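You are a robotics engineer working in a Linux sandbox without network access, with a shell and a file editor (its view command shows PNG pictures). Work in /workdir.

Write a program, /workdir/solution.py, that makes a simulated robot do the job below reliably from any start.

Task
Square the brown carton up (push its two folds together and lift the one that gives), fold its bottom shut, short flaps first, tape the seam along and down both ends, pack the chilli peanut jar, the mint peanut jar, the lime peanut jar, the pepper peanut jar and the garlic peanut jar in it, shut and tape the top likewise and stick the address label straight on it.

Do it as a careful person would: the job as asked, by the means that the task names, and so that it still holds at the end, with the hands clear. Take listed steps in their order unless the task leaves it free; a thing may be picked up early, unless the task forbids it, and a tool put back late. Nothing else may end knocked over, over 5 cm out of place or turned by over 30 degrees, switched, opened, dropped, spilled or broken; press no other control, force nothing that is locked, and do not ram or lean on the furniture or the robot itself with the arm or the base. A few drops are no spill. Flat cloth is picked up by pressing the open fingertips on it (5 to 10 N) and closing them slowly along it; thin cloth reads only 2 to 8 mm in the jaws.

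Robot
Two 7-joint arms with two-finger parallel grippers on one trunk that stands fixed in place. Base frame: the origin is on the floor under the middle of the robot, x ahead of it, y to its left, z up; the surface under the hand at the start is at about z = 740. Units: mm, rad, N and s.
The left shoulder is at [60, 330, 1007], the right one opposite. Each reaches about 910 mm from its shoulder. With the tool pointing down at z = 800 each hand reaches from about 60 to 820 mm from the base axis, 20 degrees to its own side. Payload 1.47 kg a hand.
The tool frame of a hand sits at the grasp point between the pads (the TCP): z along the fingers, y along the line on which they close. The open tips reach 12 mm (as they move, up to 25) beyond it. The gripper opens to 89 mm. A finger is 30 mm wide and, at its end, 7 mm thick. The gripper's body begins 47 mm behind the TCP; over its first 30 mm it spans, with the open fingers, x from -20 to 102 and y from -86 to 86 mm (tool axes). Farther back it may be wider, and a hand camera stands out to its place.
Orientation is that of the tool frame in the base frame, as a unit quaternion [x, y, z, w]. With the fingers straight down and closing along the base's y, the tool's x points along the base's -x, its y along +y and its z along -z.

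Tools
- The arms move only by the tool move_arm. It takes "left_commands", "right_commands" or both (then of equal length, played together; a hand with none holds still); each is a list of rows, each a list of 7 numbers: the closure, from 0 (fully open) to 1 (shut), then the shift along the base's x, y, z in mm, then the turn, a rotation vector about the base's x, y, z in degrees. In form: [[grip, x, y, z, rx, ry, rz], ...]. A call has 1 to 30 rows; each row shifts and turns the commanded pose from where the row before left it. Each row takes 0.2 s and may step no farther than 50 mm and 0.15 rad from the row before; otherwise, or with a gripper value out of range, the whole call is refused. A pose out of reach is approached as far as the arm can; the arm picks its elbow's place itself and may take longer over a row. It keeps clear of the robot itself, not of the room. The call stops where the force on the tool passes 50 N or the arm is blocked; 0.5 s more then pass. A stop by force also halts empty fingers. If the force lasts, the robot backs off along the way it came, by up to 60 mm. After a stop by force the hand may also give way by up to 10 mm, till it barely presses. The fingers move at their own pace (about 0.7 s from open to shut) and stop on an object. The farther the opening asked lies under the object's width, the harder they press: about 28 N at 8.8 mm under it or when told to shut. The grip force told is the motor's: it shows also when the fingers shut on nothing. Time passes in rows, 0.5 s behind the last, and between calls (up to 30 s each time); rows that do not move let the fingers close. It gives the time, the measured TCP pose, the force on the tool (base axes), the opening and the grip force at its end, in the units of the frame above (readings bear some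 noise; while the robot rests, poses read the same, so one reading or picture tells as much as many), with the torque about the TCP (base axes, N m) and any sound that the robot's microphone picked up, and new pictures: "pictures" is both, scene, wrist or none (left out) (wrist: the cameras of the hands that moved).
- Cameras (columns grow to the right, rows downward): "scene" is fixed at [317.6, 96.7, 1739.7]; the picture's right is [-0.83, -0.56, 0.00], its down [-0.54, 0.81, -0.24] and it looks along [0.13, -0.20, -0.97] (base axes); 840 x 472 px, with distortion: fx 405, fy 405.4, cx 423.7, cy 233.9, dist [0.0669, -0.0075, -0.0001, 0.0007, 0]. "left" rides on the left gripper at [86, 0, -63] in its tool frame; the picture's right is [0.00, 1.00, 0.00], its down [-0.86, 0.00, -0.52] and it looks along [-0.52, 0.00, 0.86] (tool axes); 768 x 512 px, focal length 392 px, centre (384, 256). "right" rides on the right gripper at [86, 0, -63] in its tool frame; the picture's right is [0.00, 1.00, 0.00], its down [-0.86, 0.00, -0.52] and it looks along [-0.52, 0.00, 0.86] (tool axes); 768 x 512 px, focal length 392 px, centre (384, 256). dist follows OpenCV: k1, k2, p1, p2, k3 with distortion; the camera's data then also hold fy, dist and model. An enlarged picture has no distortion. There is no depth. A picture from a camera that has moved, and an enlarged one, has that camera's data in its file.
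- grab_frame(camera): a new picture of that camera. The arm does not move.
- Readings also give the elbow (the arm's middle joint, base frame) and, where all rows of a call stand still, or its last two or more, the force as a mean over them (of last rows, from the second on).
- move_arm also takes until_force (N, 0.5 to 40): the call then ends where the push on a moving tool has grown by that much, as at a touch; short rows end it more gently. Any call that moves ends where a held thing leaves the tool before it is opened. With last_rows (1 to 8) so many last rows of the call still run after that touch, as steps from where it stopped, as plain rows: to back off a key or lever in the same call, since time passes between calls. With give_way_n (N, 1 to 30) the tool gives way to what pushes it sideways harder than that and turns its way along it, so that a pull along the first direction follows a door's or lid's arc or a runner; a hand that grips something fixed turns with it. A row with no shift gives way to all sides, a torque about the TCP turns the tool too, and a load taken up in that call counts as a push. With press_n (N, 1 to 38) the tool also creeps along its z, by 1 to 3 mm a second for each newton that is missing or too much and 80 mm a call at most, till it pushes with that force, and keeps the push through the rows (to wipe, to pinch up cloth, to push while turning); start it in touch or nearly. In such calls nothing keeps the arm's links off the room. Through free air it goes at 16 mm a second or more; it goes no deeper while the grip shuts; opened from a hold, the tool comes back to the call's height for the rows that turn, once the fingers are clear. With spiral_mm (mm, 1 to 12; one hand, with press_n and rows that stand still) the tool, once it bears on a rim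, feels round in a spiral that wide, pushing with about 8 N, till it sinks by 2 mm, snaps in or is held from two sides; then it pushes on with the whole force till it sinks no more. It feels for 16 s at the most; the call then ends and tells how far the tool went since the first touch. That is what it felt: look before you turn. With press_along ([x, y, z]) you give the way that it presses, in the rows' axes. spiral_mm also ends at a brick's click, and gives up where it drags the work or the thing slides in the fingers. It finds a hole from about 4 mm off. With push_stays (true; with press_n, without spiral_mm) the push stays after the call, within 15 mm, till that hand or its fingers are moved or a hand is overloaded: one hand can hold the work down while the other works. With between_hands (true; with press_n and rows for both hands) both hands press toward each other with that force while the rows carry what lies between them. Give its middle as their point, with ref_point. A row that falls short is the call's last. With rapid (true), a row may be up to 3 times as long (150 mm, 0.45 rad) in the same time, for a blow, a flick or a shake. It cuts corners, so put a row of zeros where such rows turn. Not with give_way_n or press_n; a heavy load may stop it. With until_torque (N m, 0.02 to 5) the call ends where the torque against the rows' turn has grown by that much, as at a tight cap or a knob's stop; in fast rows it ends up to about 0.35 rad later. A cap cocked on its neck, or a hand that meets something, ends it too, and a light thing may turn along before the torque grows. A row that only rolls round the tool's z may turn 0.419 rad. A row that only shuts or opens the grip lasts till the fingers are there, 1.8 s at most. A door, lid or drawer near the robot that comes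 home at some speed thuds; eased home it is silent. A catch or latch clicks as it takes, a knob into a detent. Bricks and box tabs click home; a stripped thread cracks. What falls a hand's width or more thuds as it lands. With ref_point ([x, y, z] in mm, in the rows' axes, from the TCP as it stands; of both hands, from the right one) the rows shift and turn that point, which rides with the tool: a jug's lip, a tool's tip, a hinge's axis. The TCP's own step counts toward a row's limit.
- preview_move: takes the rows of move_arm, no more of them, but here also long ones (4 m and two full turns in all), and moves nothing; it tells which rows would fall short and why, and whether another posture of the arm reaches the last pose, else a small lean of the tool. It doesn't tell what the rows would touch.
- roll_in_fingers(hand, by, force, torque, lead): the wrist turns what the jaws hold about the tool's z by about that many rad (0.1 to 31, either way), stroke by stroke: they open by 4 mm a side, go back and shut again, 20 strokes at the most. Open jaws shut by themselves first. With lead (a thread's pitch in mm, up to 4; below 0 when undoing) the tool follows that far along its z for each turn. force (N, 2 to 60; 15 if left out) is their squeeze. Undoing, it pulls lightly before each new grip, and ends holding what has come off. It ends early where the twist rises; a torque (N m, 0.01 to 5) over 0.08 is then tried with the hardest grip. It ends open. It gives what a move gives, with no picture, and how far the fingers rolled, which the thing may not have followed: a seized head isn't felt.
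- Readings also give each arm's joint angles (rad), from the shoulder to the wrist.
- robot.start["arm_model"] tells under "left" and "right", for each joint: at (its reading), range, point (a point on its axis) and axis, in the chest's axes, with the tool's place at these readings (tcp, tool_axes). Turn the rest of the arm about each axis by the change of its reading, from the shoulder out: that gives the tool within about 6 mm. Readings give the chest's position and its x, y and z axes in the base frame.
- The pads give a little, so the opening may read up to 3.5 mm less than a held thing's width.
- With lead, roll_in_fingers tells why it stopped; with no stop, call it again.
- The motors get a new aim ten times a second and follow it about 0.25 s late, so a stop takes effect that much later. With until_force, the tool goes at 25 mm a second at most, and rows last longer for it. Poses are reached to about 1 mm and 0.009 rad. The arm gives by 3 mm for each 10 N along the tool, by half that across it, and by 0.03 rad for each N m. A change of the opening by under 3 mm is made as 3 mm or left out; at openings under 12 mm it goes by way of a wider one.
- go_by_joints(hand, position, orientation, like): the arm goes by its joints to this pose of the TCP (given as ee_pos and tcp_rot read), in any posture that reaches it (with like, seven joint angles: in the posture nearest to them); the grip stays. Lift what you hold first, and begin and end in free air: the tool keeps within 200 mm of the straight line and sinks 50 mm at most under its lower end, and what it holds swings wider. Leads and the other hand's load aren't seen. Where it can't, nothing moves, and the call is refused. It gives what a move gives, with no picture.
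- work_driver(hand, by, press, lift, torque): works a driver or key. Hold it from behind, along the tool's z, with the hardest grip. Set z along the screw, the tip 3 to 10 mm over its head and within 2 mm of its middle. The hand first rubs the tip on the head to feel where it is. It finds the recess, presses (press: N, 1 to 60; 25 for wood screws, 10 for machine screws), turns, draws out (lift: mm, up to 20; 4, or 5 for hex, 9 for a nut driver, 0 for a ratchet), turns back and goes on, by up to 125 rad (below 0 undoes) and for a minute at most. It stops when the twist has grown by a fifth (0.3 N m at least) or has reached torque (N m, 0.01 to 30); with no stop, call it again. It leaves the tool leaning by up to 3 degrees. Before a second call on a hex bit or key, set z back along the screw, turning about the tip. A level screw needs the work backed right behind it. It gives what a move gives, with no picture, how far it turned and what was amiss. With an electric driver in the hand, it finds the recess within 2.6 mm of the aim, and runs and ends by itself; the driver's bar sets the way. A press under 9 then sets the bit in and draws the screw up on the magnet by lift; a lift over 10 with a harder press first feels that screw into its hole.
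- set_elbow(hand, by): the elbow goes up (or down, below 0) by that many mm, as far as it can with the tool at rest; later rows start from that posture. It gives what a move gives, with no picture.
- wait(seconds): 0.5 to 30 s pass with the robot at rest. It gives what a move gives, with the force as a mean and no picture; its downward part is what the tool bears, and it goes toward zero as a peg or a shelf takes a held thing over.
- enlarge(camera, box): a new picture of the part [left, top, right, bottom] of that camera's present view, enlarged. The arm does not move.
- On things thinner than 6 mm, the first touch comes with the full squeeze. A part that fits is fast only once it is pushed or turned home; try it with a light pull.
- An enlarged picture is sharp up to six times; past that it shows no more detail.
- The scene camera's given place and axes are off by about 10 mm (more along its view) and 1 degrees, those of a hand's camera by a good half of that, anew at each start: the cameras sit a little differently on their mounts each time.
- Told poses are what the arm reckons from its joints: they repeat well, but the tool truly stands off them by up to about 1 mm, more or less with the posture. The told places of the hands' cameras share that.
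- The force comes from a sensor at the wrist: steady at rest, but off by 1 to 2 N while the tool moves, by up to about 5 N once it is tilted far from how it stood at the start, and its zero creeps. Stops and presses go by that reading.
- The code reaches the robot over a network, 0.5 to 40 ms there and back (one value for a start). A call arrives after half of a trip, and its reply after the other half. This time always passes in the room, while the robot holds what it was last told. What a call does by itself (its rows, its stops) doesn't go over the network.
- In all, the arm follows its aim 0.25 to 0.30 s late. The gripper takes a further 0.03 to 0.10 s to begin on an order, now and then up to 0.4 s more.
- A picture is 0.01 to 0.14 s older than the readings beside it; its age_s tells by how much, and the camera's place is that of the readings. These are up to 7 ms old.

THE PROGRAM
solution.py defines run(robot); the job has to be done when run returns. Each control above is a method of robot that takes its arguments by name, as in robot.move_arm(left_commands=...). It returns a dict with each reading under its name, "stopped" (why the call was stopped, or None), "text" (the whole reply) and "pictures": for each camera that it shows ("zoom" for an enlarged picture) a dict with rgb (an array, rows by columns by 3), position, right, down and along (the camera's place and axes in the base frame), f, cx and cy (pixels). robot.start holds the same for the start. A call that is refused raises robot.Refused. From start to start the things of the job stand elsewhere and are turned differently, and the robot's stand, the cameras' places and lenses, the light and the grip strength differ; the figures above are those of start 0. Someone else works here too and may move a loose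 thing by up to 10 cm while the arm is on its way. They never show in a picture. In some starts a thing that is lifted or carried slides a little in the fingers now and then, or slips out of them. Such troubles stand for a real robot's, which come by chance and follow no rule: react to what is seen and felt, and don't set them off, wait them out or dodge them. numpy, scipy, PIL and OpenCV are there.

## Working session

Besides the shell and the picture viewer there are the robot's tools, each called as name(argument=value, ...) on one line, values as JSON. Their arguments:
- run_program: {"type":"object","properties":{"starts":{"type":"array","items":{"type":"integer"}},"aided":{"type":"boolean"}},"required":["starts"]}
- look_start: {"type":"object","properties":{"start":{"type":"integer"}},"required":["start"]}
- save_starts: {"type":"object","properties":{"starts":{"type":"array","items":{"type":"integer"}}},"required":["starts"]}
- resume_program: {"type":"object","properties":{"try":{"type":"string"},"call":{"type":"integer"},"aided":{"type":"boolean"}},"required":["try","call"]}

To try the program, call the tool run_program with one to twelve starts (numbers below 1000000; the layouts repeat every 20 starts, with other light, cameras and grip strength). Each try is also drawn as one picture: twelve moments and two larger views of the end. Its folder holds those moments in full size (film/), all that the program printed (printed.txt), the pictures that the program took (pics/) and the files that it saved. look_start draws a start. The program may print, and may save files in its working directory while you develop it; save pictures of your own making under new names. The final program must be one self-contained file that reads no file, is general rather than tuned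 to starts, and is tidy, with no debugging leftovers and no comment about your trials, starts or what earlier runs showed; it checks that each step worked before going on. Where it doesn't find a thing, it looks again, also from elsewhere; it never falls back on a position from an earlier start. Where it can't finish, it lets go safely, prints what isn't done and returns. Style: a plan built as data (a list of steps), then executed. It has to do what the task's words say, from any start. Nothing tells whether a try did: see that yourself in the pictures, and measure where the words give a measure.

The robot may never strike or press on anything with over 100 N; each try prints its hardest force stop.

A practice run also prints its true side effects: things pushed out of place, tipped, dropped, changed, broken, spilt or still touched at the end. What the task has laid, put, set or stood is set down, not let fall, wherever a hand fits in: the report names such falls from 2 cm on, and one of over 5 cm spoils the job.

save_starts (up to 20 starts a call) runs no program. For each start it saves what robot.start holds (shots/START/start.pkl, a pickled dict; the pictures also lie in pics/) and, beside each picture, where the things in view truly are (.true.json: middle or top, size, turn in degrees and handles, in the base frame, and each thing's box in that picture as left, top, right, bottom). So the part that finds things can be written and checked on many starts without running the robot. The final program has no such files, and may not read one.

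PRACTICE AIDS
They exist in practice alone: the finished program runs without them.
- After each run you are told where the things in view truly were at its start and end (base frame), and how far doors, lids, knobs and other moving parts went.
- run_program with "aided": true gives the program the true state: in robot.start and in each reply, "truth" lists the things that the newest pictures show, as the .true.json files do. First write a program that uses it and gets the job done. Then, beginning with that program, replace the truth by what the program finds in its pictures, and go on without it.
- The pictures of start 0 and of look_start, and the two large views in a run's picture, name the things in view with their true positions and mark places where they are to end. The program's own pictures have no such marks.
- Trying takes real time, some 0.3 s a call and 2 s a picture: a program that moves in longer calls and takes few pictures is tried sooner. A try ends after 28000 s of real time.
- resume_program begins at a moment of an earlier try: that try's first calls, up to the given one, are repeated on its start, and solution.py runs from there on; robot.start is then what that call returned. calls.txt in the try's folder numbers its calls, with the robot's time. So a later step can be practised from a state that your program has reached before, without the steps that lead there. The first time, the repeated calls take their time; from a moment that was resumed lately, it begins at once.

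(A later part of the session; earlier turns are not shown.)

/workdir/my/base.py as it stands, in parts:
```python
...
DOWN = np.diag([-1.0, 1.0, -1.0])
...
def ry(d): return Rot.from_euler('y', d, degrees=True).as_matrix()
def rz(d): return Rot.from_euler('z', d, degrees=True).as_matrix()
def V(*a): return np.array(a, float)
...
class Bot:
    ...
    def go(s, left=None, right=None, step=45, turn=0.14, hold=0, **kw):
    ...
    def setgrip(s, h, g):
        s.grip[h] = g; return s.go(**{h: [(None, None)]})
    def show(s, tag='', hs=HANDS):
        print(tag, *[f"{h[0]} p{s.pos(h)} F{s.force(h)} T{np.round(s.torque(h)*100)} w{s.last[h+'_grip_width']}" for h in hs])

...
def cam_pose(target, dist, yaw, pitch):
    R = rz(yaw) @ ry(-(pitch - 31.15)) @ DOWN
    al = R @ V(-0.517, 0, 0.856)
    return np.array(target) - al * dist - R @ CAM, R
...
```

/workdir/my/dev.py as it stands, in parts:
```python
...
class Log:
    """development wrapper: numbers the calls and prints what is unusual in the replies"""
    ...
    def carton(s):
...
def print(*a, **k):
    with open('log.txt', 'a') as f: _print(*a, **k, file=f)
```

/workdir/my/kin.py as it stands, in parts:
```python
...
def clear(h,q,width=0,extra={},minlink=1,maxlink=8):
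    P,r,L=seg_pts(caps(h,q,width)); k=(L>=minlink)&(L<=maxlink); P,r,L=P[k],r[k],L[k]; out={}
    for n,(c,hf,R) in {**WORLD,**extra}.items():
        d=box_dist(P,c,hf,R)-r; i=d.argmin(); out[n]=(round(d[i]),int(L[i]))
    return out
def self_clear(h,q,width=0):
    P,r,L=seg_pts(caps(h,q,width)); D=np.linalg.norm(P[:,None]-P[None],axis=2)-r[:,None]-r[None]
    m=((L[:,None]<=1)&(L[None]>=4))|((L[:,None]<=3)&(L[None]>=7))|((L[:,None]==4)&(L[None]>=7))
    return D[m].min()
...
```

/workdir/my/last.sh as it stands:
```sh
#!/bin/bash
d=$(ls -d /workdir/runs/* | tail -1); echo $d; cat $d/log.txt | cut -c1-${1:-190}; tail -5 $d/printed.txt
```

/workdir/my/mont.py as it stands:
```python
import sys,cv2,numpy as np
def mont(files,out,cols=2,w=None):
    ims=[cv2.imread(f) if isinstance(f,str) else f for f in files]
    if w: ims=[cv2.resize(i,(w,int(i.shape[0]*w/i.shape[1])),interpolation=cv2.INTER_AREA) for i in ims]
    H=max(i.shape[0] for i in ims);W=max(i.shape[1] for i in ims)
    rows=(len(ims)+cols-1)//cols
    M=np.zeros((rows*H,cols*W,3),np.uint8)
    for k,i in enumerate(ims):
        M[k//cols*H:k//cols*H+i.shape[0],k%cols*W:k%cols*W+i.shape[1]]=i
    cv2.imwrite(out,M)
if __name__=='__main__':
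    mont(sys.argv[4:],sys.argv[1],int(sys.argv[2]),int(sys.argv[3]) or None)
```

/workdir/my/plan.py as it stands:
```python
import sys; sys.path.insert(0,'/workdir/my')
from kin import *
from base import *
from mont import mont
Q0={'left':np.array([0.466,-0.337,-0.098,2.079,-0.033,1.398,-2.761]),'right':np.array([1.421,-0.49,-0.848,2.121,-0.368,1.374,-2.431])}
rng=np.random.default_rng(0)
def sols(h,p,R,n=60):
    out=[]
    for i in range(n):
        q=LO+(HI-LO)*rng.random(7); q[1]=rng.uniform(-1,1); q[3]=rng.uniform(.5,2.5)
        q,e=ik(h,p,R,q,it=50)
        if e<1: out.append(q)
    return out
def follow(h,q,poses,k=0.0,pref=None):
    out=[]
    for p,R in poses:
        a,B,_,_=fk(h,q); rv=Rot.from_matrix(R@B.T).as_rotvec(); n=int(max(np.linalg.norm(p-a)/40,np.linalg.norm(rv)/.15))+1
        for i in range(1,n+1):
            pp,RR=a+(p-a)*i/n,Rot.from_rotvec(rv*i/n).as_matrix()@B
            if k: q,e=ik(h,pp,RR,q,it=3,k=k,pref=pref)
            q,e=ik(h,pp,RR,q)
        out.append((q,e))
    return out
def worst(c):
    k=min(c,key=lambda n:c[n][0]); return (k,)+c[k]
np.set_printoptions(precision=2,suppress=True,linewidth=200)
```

View /workdir/my/a.png

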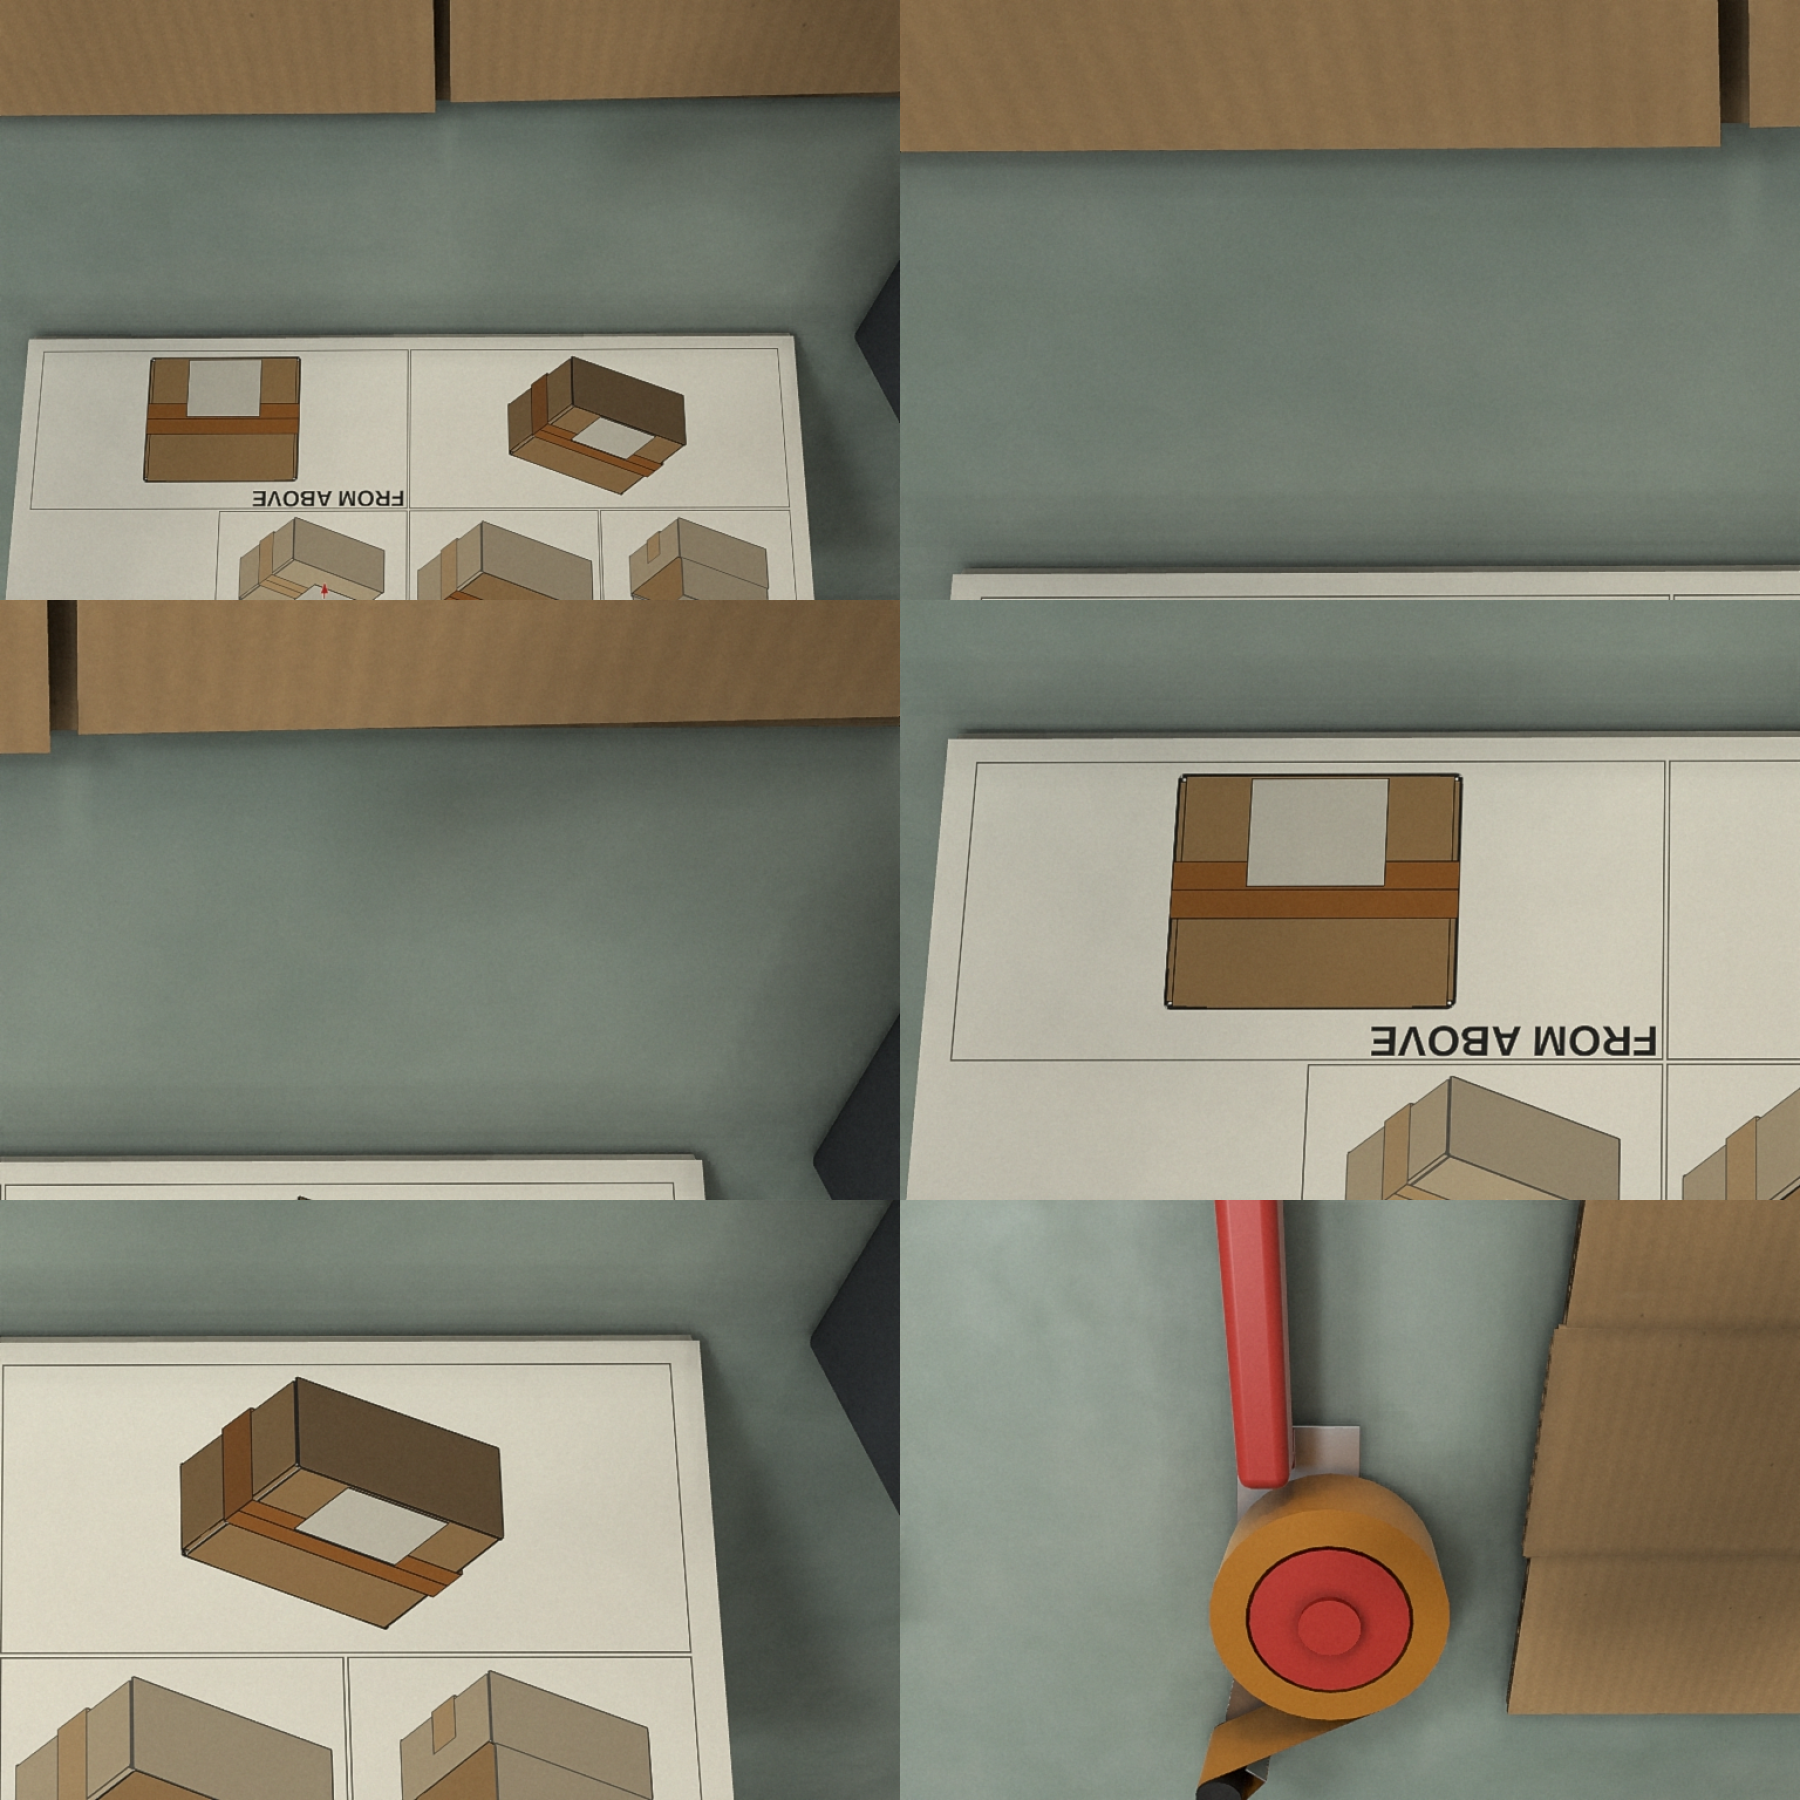

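View /workdir/my/b.png

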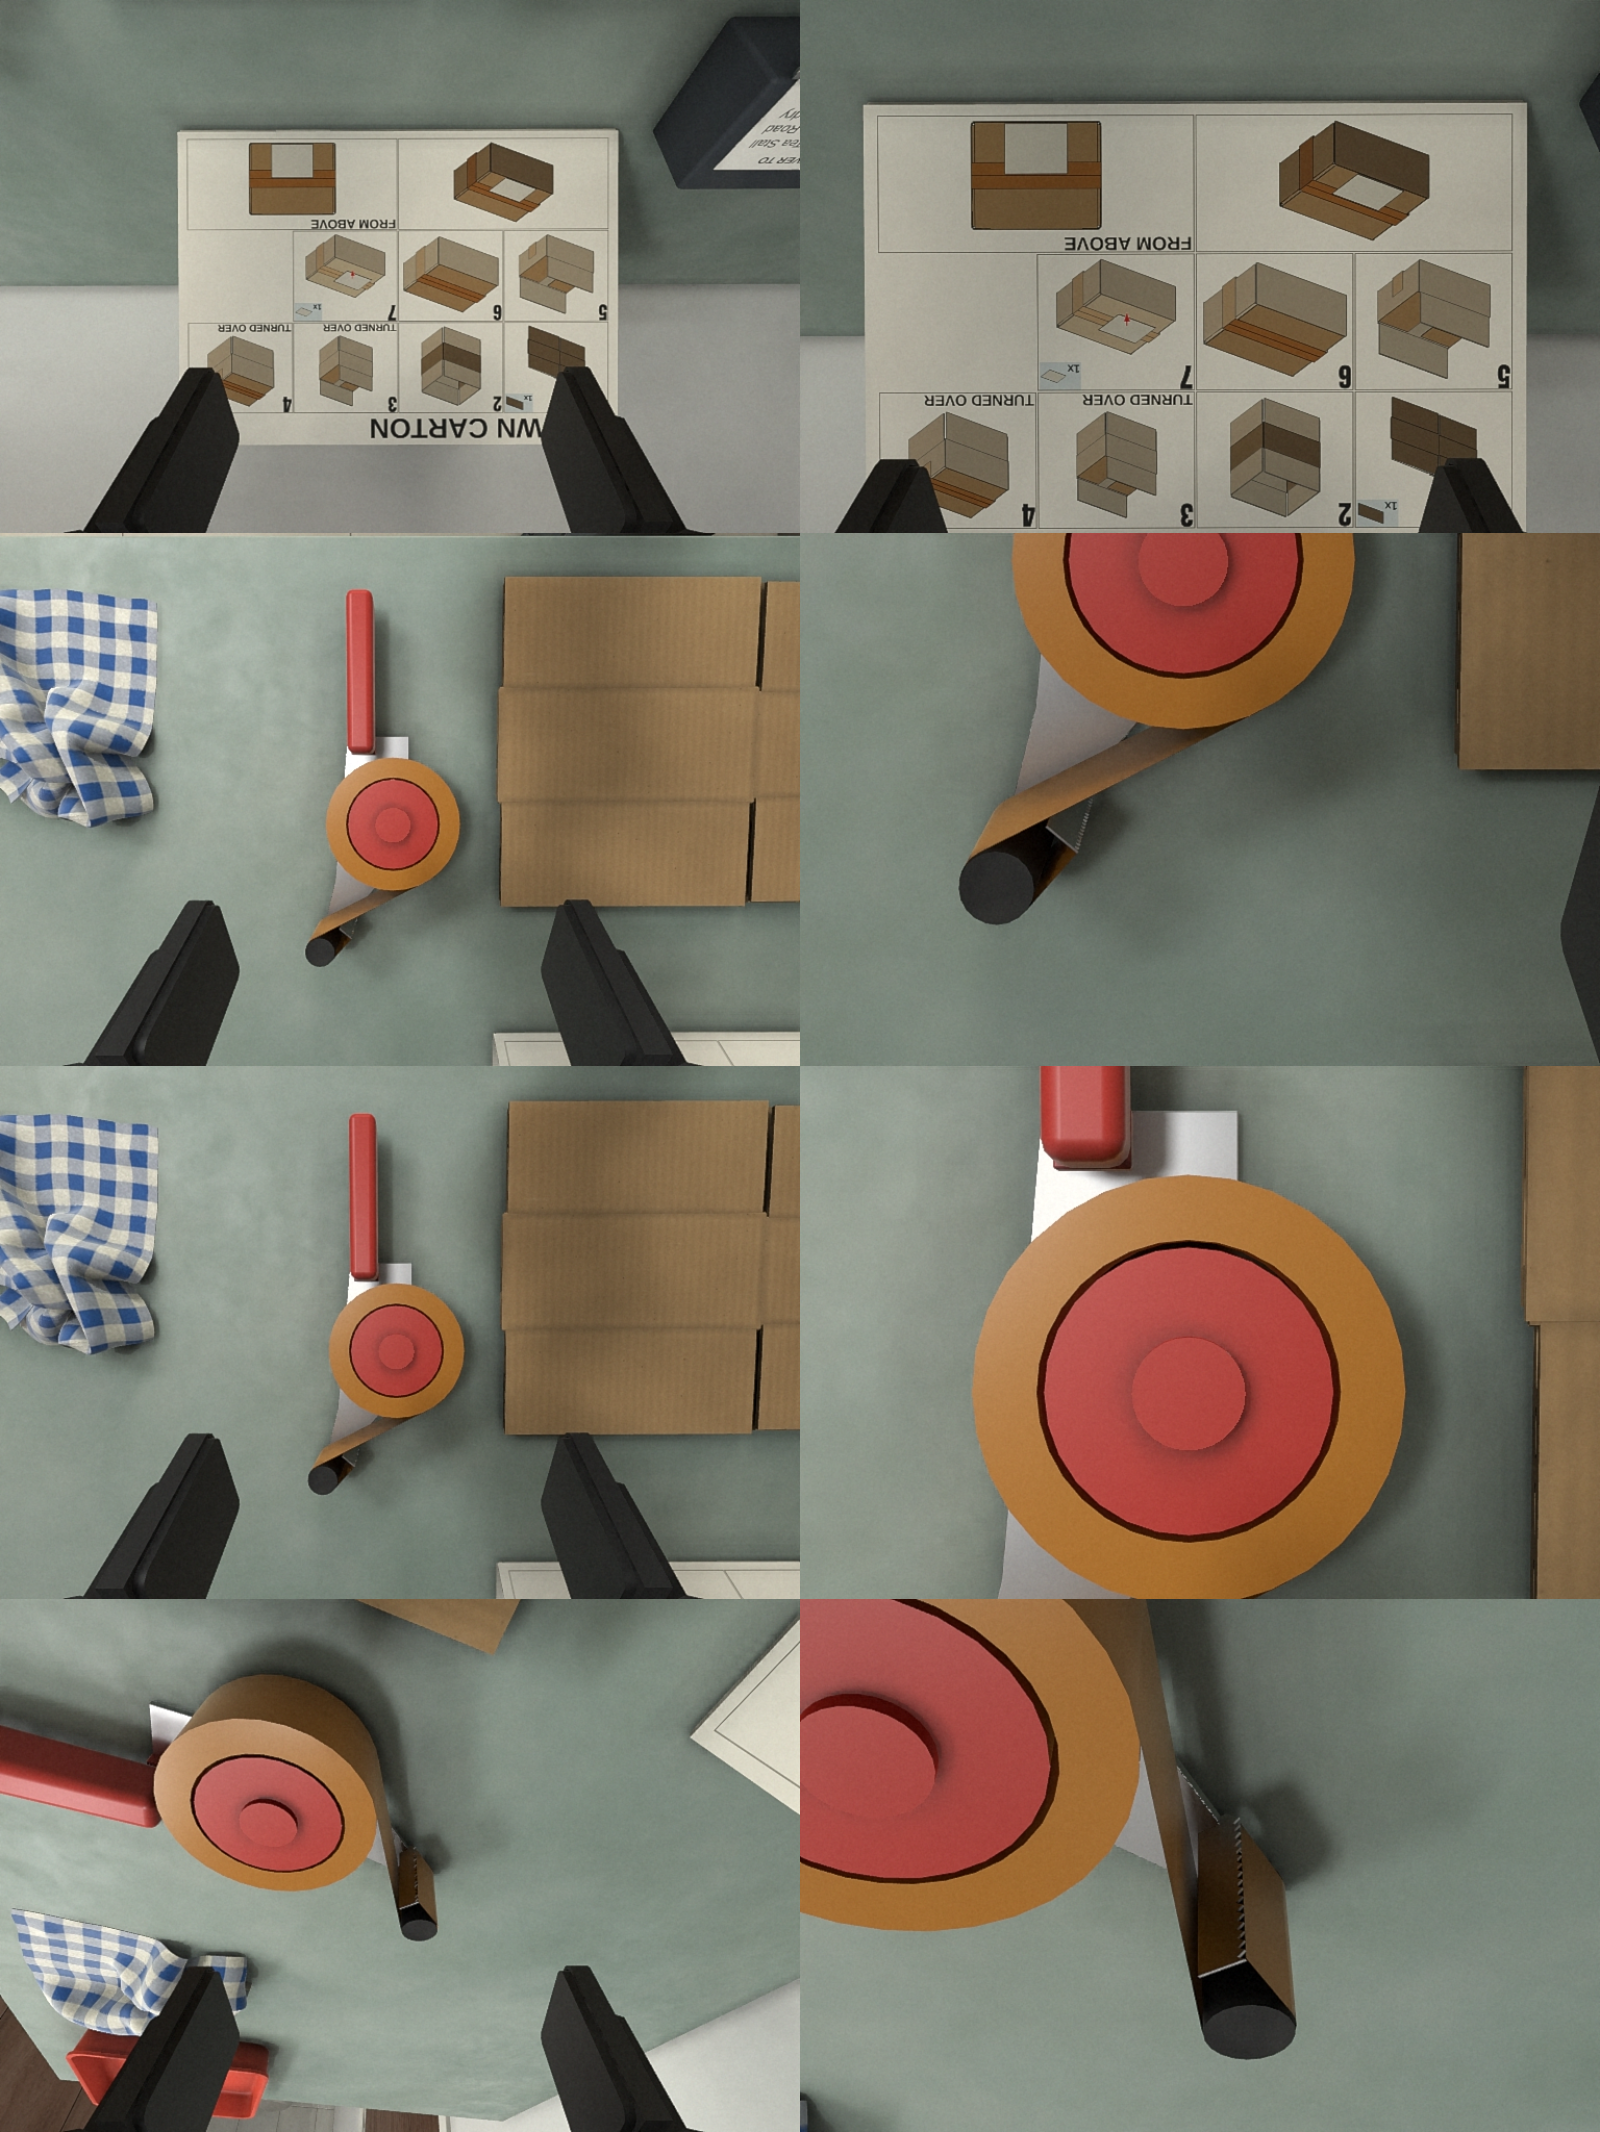

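```bash
cd /workdir; cat my/base.py my/dev.py > solution.py; cat >> solution.py <<'E'
def run(robot):
    robot=Log(robot)
    b = Bot(robot)
    H=V(411,-552,769); al=35
    Rg=ry(-al)@DOWN; g=V(35,0,3)
    ROL=V(235.5,-33.5,0)
    def gun(p,G): return (np.array(p)+G@(g-ROL), G@Rg)
    G0=np.eye(3); P0=H+ROL
    b.grip={'left':0,'right':0.45}
    b.go(left=[cam_pose(V(475,-330,790),420,-80,45)],right=[gun(P0+V(0,0,120),G0)])
    b.go(right=[gun(P0,G0)],hold=2,pictures='both'); b.show('at',['right']); robot.carton()
    b.setgrip('right',1); b.go(right=[(None,None)],hold=2); b.show('gripped',['right']); print(b.last['right_finger_force'])
    b.go(right=[gun(P0+V(0,0,60),G0)],step=15,hold=3,pictures='both'); b.show('lifted',['right']); robot.carton()
    Gv=np.stack([V(0,0,-1),V(0,-1,0),V(-1,0,0)],1)
    Gv=rz(90)@Gv   # travel -x
    def G(t): return Gv@rz(-t)
    b.go(right=[gun(P0+V(0,0,200),G0),gun(V(600,-330,900),rz(90)@ry(45)),gun(V(600,-330,800),G(0))],hold=3,pictures='both'); b.show('vertical',['right']); robot.carton()
    print(b.last['right_joint angles'])
    robot.grab_frame(camera='left'); robot.carton()
E
python3 - <<'E'
import sys; sys.path.insert(0,'/workdir/my')
from plan import *
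H=V(411,-552,769); al=35
Rg=ry(-al)@DOWN; g=V(35,0,3)
ROL=V(235.5,-33.5,0)
def gun(p,G): return (np.array(p)+G@(g-ROL), G@Rg)
G0=np.eye(3); P0=H+ROL
print(Rg)
for yaw in (0,90):
    Gv=rz(yaw)@np.stack([V(0,0,-1),V(0,-1,0),V(-1,0,0)],1)
    print(Gv, Rot.from_matrix(Gv).as_rotvec(degrees=True))
    ps=[gun(P0+V(0,0,120),G0),gun(P0,G0),gun(P0+V(0,0,200),G0),gun(V(600,-330,800),Gv),gun(V(450,-330,766),Gv)]
    for q,e in follow('right',Q0['right'],ps,k=0.05): print(q,round(e,1),worst(clear('right',q,20,maxlink=7)),self_clear('right',q))
E
```

```text
[[-0.82  0.    0.57]
 [ 0.    1.    0.  ]
 [-0.57  0.   -0.82]]
[[ 0.  0. -1.]
 [ 0. -1.  0.]
 [-1.  0.  0.]] [ 127.28    0.   -127.28]
[ 0.71 -0.83 -1.49  2.6  -1.16  0.38 -3.02] 0.0 ('table', 139, 7) 85.81677400433966
[ 1.13 -0.87 -2.05  2.45 -1.92  0.18 -2.46] 0.0 ('table', 19, 7) 83.46055527559011
[ 0.66 -1.05 -1.21  2.53 -1.05  0.73 -3.04] 0.0 ('trunk', 217, 1) 85.9654872831679
[ 0.7  -0.15 -0.75  2.59  0.07 -0.3  -0.17] 0.0 ('trunk', 217, 1) 88.32306413680482
[ 0.15 -0.61 -0.25  3.11  0.12 -0.33 -0.26] 0.0 ('trunk', 217, 1) 59.226688857834205
[[ 0.  1. -0.]
 [ 0. -0. -1.]
 [-1.  0.  0.]] [ 69.28  69.28 -69.28]
[ 0.71 -0.83 -1.49  2.6  -1.16  0.38 -3.02] 0.0 ('table', 139, 7) 85.81677400433966
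[ 1.13 -0.87 -2.05  2.45 -1.92  0.18 -2.46] 0.0 ('table', 19, 7) 83.46055527559011
[ 0.66 -1.05 -1.21  2.53 -1.05  0.73 -3.04] 0.0 ('trunk', 217, 1) 85.9654872831679
[ 1.94 -1.23 -1.6   1.49 -0.29  1.34 -1.4 ] 0.1 ('leaflet', 157, 7) 89.06593576592732
[ 1.4  -1.25 -1.47  2.15 -0.3   1.19 -1.4 ] 0.0 ('trunk', 217, 1) 89.03412797869981
```

```bash
cd /workdir; cat my/base.py my/dev.py > solution.py; cat >> solution.py <<'E'
def run(robot):
    robot=Log(robot)
    b = Bot(robot)
    H=V(411,-552,769); al=35
    Rg=ry(-al)@DOWN; g=V(35,0,3)
    ROL=V(235.5,-33.5,0)
    def gun(p,G): return (np.array(p)+G@(g-ROL), G@Rg)
    G0=np.eye(3); P0=H+ROL
    b.grip={'left':0,'right':0.45}
    b.go(left=[(V(480,100,1000),rz(100)@DOWN),(V(480,50,1000),rz(200)@DOWN),cam_pose(V(500,-330,800),330,270,65)],right=[gun(P0+V(0,0,120),G0)])
    b.go(right=[gun(P0,G0)],hold=2,pictures='both'); b.show('at',['right']); robot.carton()
    b.setgrip('right',1); b.go(right=[(None,None)],hold=2); b.show('gripped',['right']); print(b.last['right_finger_force'])
    b.go(right=[gun(P0+V(0,0,60),G0)],step=15,hold=3,pictures='both'); b.show('lifted',['right']); robot.carton()
    Gv=np.stack([V(0,0,-1),V(0,-1,0),V(-1,0,0)],1)
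    Gv=rz(90)@Gv   # travel -x
    def G(t): return Gv@rz(-t)
    def look(tag):
        b.show(tag,['right']); robot.grab_frame(camera='left'); robot.carton()
    b.go(right=[gun(P0+V(0,0,200),G0),gun(V(570,-330,900),G(0)),gun(V(570,-330,785),G(0))],hold=3); look('vertical')
    print(b.last['right_joint angles'])
    b.go(right=[gun(V(570,-330,745),G(0))],step=4,until_force=8); look('touch')
    p,R=b.cmd['right']; z=(p-Gv@(g-ROL))[2]; print('z',z)
    for x in range(560,430,-10):
        b.go(right=[gun(V(x,-330,z-1),G(0))],step=5,hold=2); b.show(x,['right'])
        if x%40==0: look(x)
E
```

```text
(no output)
```

run_program(starts=[15], aided=true)

```text
start 15: the program ran to its end; ended at 40 s after 27 calls; force stops 0; side effects: tape gun is still touched; picture: runs/014_start15/film.png
truly, at the start (base frame, mm): brown carton middle [475.0, -125.0, 742.0], turned -90.0 degrees; chilli peanut jar middle [373.0, 166.0, 788.0], turned -99.0 degrees; brown carton inside top [430.0, -125.0, 838.0], turned -90.0 degrees; mint peanut jar middle [419.0, 74.0, 788.0], turned -90.0 degrees; lime peanut jar middle [465.0, 166.0, 788.0], turned -81.0 degrees; pepper peanut jar middle [511.0, 74.0, 788.0], turned -99.0 degrees; garlic peanut jar middle [557.0, 166.0, 788.0], turned -90.0 degrees; address label middle [669.0, 85.0, 815.0], turned -90.0 degrees; brown carton left bottom flap middle [380.0, -105.0, 749.0], turned to 0.0 degrees (shut 90.0, open 0.0); brown carton front bottom flap middle [376.0, -125.0, 742.0], turned to 0.0 degrees (shut 90.0, open 0.0); brown carton left wall middle [475.0, -105.0, 749.0], turned to 2.0 degrees (shut 90.0, open 0.0); jar board middle [465.0, 120.0, 745.0], turned -90.0 degrees; brown carton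 back bottom flap middle [376.0, -315.0, 752.0], turned to 0.0 degrees (shut 90.0, open 0.0); brown carton back wall middle [475.0, -315.0, 752.0], turned to 178.0 degrees (shut 90.0, open 0.0); brown carton left top flap middle [570.0, -105.0, 749.0], turned to 0.0 degrees (shut 90.0, open 0.0); brown carton front top flap middle [574.0, -125.0, 742.0], turned to 0.0 degrees (shut 90.0, open 0.0)
truly, at the end (base frame, mm): chilli peanut jar middle [373.0, 166.0, 788.0], turned -99.0 degrees; brown carton inside top [430.0, -129.0, 842.0], turned -90.0 degrees; mint peanut jar middle [419.0, 74.0, 788.0], turned -90.0 degrees; lime peanut jar middle [465.0, 166.0, 788.0], turned -81.0 degrees; pepper peanut jar middle [511.0, 74.0, 788.0], turned -99.0 degrees; garlic peanut jar middle [557.0, 166.0, 788.0], turned -90.0 degrees; address label middle [669.0, 85.0, 815.0], turned -90.0 degrees; red tape gun middle [490.0, -328.0, 905.0], turned 97.0 degrees; brown carton left wall middle [475.0, -105.0, 754.0], turned to 2.0 degrees (shut 90.0, open 0.0); brown carton left top flap middle [570.0, -105.0, 754.0], turned to 0.0 degrees (shut 90.0, open 0.0); brown carton front top flap middle [574.0, -125.0, 746.0], turned to 0.0 degrees (shut 90.0, open 0.0); brown carton back wall middle [475.0, -315.0, 750.0], turned to 178.0 degrees (shut 90.0, open 0.0); brown carton left bottom flap middle [380.0, -105.0, 754.0], turned to 0.0 degrees (shut 90.0, open 0.0); brown carton front bottom flap middle [376.0, -125.0, 746.0], turned to 0.0 degrees (shut 90.0, open 0.0); brown carton back bottom flap middle [376.0, -315.0, 750.0], turned to 0.0 degrees (shut 90.0, open 0.0); brown carton back top flap middle [574.0, -315.0, 749.0], turned to 0.3 degrees (shut 90.0, open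 0.0)
truly, parts that move: brown carton left bottom flap turns from 90 (shut) to 0 (open) degrees: 0 at the start, 0 to 0 on the way, 0 at the end; brown carton front bottom flap turns from 90 (shut) to 0 (open) degrees: 0 at the start, 0 to 0 on the way, 0 at the end; brown carton left wall turns from 90 (shut) to 0 (open) degrees: 2 at the start, 2 to 2 on the way, 2 at the end; brown carton back bottom flap turns from 90 (shut) to 0 (open) degrees: 0 at the start, 0 to 0 on the way, 0 at the end; brown carton back wall turns from 90 (shut) to 0 (open) degrees: 178 at the start, 178 to 178 on the way, 178 at the end; brown carton left top flap turns from 90 (shut) to 0 (open) degrees: 0 at the start, 0 to 0 on the way, 0 at the end; brown carton front top flap turns from 90 (shut) to 0 (open) degrees: 0 at the start, 0 to 0 on the way, 0 at the end; brown carton back top flap turns from 90 (shut) to 0 (open) degrees: 0 at the start, 0 to 0.3 on the way, 0.3 at the end
```

```bash
cd /workdir; my/last.sh 260; ls $(ls -d runs/* | tail -1)/pics | grep png
```

```text
/workdir/runs/014_start15
at r p[ 446.1 -551.5  770.9] F[-0.1 -0.5  0.1] T[6. 0. 5.] w48.9
   carton [475.0, -125.0, 742.0] yaw -90.0 tilt 0 inside [430.0, -125.0, 838.0] yaw -90.0  Fb=0 Lb=0 Ft=0 Lt=0 Bw=178 Lw=2 Rw=2 | gun [505.0, -535.0, 769.0] yaw 0.0 tilt 0 h [[411.0, -552.0, 769.0]]
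gripped r p[ 446.  -551.5  771. ] F[-0.2 -0.3  0. ] T[14.  8.  1.] w21.9
28.0
lifted r p[ 445.5 -551.   831.3] F[ 0.  -0.5 -4.1] T[-2. 36.  4.] w21.9
   carton [475.0, -125.0, 742.0] yaw -90.0 tilt 0 inside [430.0, -125.0, 838.0] yaw -90.0  Fb=0 Lb=0 Ft=0 Lt=0 Bw=178 Lw=2 Rw=2 | gun [505.0, -534.0, 825.0] yaw -1.0 tilt 6 h [[412.0, -551.0, 835.0]]
vertical r p[ 602.9 -332.   985. ] F[ 0.3  0.1 -2.7] T[-21.  11.   5.] w21.9
   inside [430.0, -125.0, 838.0] yaw -90.0  Bb=0 Fb=0 Lb=0 Bt=0 Ft=0 Lt=0 Rt=-0 Bw=178 Lw=2 Rw=2 | gun [620.0, -326.0, 925.0] yaw 93.0 tilt 96 h [[603.0, -336.0, 1018.0]]
[1.894, -0.846, -1.89, 1.669, 0.173, 1.251, -1.728]
   [9 move_arm] stopped in row 8 (right hand): the force on the tool changed by as much as was asked; the commanded pose now lies on the row's line, as far along as the tool got
touch r p[ 603.3 -332.1  964.4] F[ 0.2  0.1 -1.7] T[-17.  17.   5.] w21.9
   inside [430.0, -129.0, 842.0] yaw -90.0  Bb=0 Fb=0 Lb=0 Bt=0 Ft=0 Lt=0 Rt=-0 Bw=178 Lw=2 Rw=2 | gun [620.0, -326.0, 905.0] yaw 94.0 tilt 96 h [[604.0, -336.0, 998.0]]
z 763.9
560 r p[ 593.6 -333.1  964.5] F[ 1.4 -0.3  4. ] T[-20.  18.   7.] w21.9
560 r p[ 593.6 -333.1  964.5] F[ 1.4 -0.3  4. ] T[-20.  18.   7.] w21.9
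   inside [430.0, -129.0, 842.0] yaw -90.0  Bb=0 Fb=0 Lb=0 Bt=0 Ft=0 Lt=0 Rt=0 Bw=178 Lw=2 Rw=2 | gun [610.0, -327.0, 905.0] yaw 96.0 tilt 96 h [[594.0, -337.0, 998.0]]
550 r p[ 583.7 -334.   964.5] F[1.2 0.  4.3] T[-20.  20.   6.] w21.9
540 r p[ 573.4 -333.4  964.5] F[ 1.4 -0.2  4.3] T[-22.  20.   7.] w21.9
530 r p[ 563.8 -333.5  964.5] F[1.  0.1 4.1] T[-24.  16.   4.] w21.9
520 r p[ 553.6 -333.6  964.5] F[ 1.2 -0.2  4.2] T[-22.  18.   5.] w21.9
520 r p[ 553.6 -333.6  964.5] F[ 1.2 -0.2  4.2] T[-22.  18.   5.] w21.9
   inside [430.0, -129.0, 842.0] yaw -90.0  Bb=0 Fb=0 Lb=0 Bt=0 Ft=0 Lt=0 Rt=0 Bw=178 Lw=2 Rw=2 | gun [570.0, -328.0, 905.0] yaw 96.0 tilt 96 h [[554.0, -337.0, 998.0]]
510 r p[ 543.7 -333.2  964.5] F[ 1.2 -0.1  4.4] T[-25.  22.   7.] w21.9
500 r p[ 533.9 -333.2  964.5] F[ 1.2 -0.5  4.6] T[-24.  20.   6.] w21.9
490 r p[ 523.5 -333.3  964.5] F[ 1.3 -0.1  4.6] T[-22.  21.   6.] w21.9
480 r p[ 513.6 -333.6  964.7] F[ 1.2 -0.2  4.5] T[-23.  19.   6.] w21.9
480 r p[ 513.6 -333.6  964.7] F[ 1.2 -0.2  4.5] T[-23.  19.   6.] w21.9
   inside [430.0, -129.0, 842.0] yaw -90.0  Bb=0 Fb=0 Lb=0 Bt=0 Ft=0 Lt=0 Rt=0 Bw=178 Lw=2 Rw=2 | gun [530.0, -328.0, 905.0] yaw 96.0 tilt 96 h [[514.0, -337.0, 998.0]]
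470 r p[ 503.4 -333.5  964.9] F[ 1.3 -0.2  4.5] T[-27.  22.   8.] w21.9
460 r p[ 493.5 -333.4  964.7] F[ 1.4 -0.1  4.4] T[-26.  22.   9.] w21.9
450 r p[ 483.8 -333.8  964.8] F[1.4 0.2 4.8] T[-19.  22.   6.] w21.9
440 r p[ 473.1 -333.7  964.6] F[1.3 0.1 4.7] T[-24.  23.   8.] w21.9
440 r p[ 473.1 -333.7  964.6] F[1.3 0.1 4.7] T[-24.  23.   8.] w21.9
   inside [430.0, -129.0, 842.0] yaw -90.0  Bb=0 Fb=0 Lb=0 Bt=0 Ft=0 Lt=0 Rt=0 Bw=178 Lw=2 Rw=2 | gun [490.0, -328.0, 905.0] yaw 97.0 tilt 96 h [[474.0, -337.0, 998.0]]
000_left.png
000_right.png
000_scene.png
004_right.png
004_scene.png
007_right.png
007_scene.png
010_left.png
012_left.png
014_left.png
020_left.png
026_left.png
032_left.png
```

```bash
cd /workdir; d=runs/014_start15/pics; python3 my/mont.py my/a.png 3 640 $d/{004_right,007_right,010_left,012_left,014_left,020_left,026_left,032_left}.png
```

```text
(no output)
```

View /workdir/my/a.png

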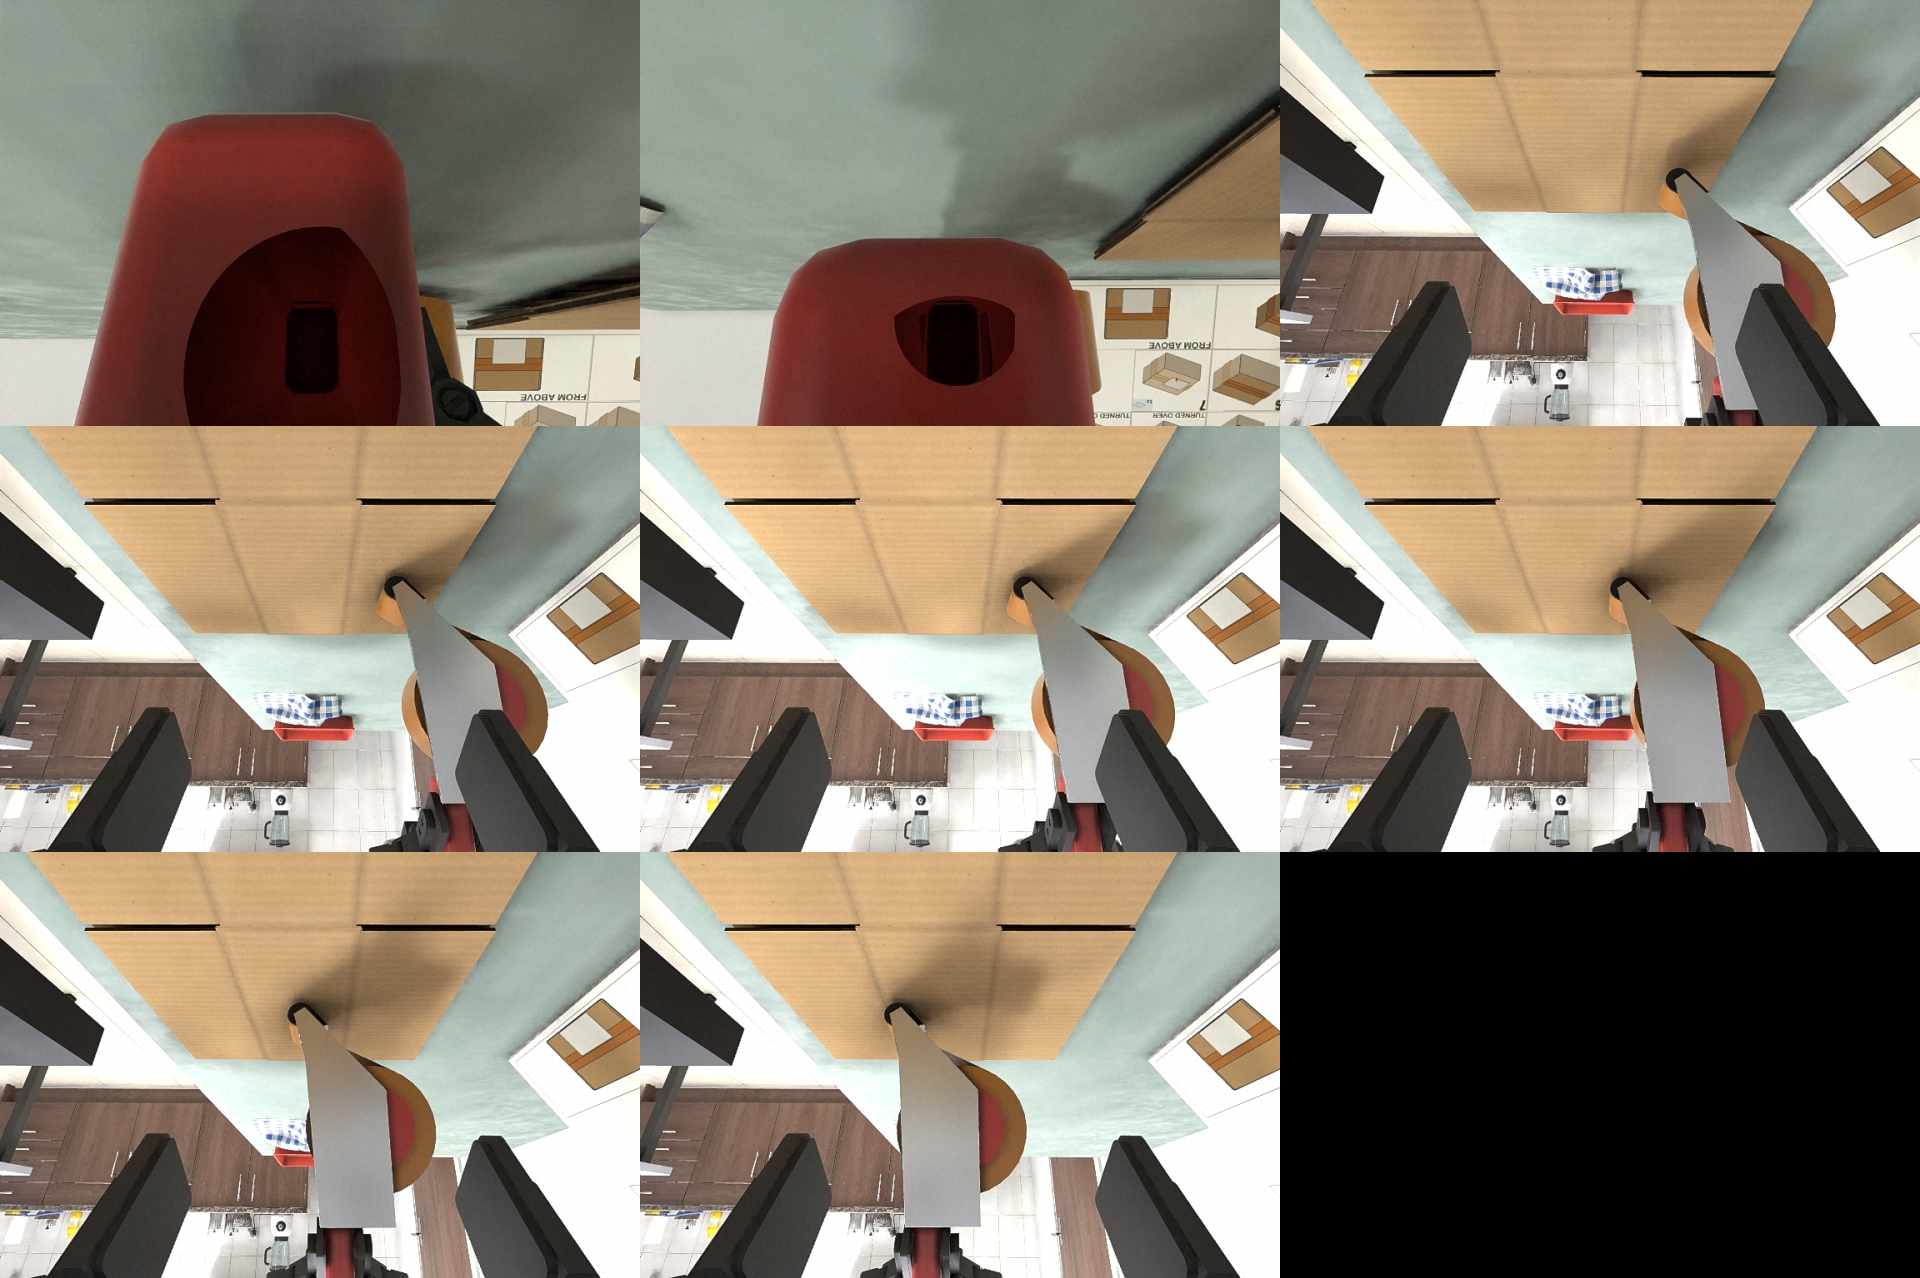

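```bash
cd /workdir; head -20 runs/014_start15/calls.txt | cut -c1-200; python3 - <<'E'
import json
for l in open('/workdir/runs/014_start15/states.jsonl'):
    d=json.loads(l)
    if d['n'] in (8,9): print(d['n'],d['call'],list(d.keys())); print([t for t in d.get('truth',[]) if 'gun' in t['name']])
E
```

```text
1 6.8 s move_arm
2 8.5 s move_arm
3 10.1 s move_arm
4 11.3 s move_arm
5 12.5 s move_arm
6 14.5 s move_arm
7 20.1 s move_arm
8 20.1 s grab_frame
9 22.3 s move_arm
10 22.3 s grab_frame
11 23.7 s move_arm
12 23.7 s grab_frame
13 25.1 s move_arm
14 26.5 s move_arm
15 27.9 s move_arm
16 29.2 s move_arm
17 29.3 s grab_frame
18 30.7 s move_arm
19 32.0 s move_arm
20 33.4 s move_arm
8 grab_frame ['n', 'call', 'stopped', 'taken', 'truth']
[{'name': 'red tape gun', 'centre': [620.0, -326.0, 925.0], 'size': [307.0, 125.0, 58.0], 'yaw': 93.0, 'tilt': 96, 'foot_top_z': [769.0, 1081.0], 'handles': [[603.0, -336.0, 1018.0]]}]
9 move_arm ['n', 'call', 'stopped', 'time', 'left_ee_pos', 'left_tcp_rot', 'left_contact_force', 'left_wrist_torque', 'left_grip_width', 'left_finger_force', 'left_joint angles', 'left_elbow', 'right_ee_pos', 'right_tcp_rot', 'right_contact_force', 'right_wrist_torque', 'right_grip_width', 'right_finger_force', 'right_joint angles', 'right_elbow', "right joints allow a turn about the tool's z of", 'chest position', 'chest axes', 'stopped in row 8 (right hand)', 'truth']
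[{'name': 'red tape gun', 'centre': [620.0, -326.0, 905.0], 'size': [307.0, 125.0, 58.0], 'yaw': 94.0, 'tilt': 96, 'foot_top_z': [749.0, 1061.0], 'handles': [[604.0, -336.0, 998.0]]}]
```

```bash
cd /workdir; cat my/base.py my/dev.py > solution.py; cat >> solution.py <<'E'
def run(robot):
    robot=Log(robot)
    b = Bot(robot); b.grip['right']=1
    Rg=ry(-41)@DOWN; g=V(33.7,0,0)
    ROL=V(235.5,-33.5,0)
    def gun(p,G): return (np.array(p)+G@(g-ROL), G@Rg)
    Gv=rz(90)@np.stack([V(0,0,-1),V(0,-1,0),V(-1,0,0)],1)
    def G(t): return Gv@rz(-t)
    def look(tag):
        b.show(tag,['right']); robot.grab_frame(camera='left'); robot.carton()
    b.go(left=[cam_pose(V(500,-330,780),250,270,55)],right=[gun(V(570,-300,785),G(0))],hold=3); look('vertical')
    b.go(right=[gun(V(570,-300,745),G(0))],step=4,until_force=8); look('touch')
    p,R=b.cmd['right']; z=(p-Gv@(g-ROL))[2]; print('z',z)
    for x in range(560,430,-10):
        dz=1+ (560-x)//40*3
        b.go(right=[gun(V(x,-300,z-dz),G(0))],step=5,hold=2); b.show(x,['right'])
        if x%40==10: look(x)
E
```

```text
(no output)
```

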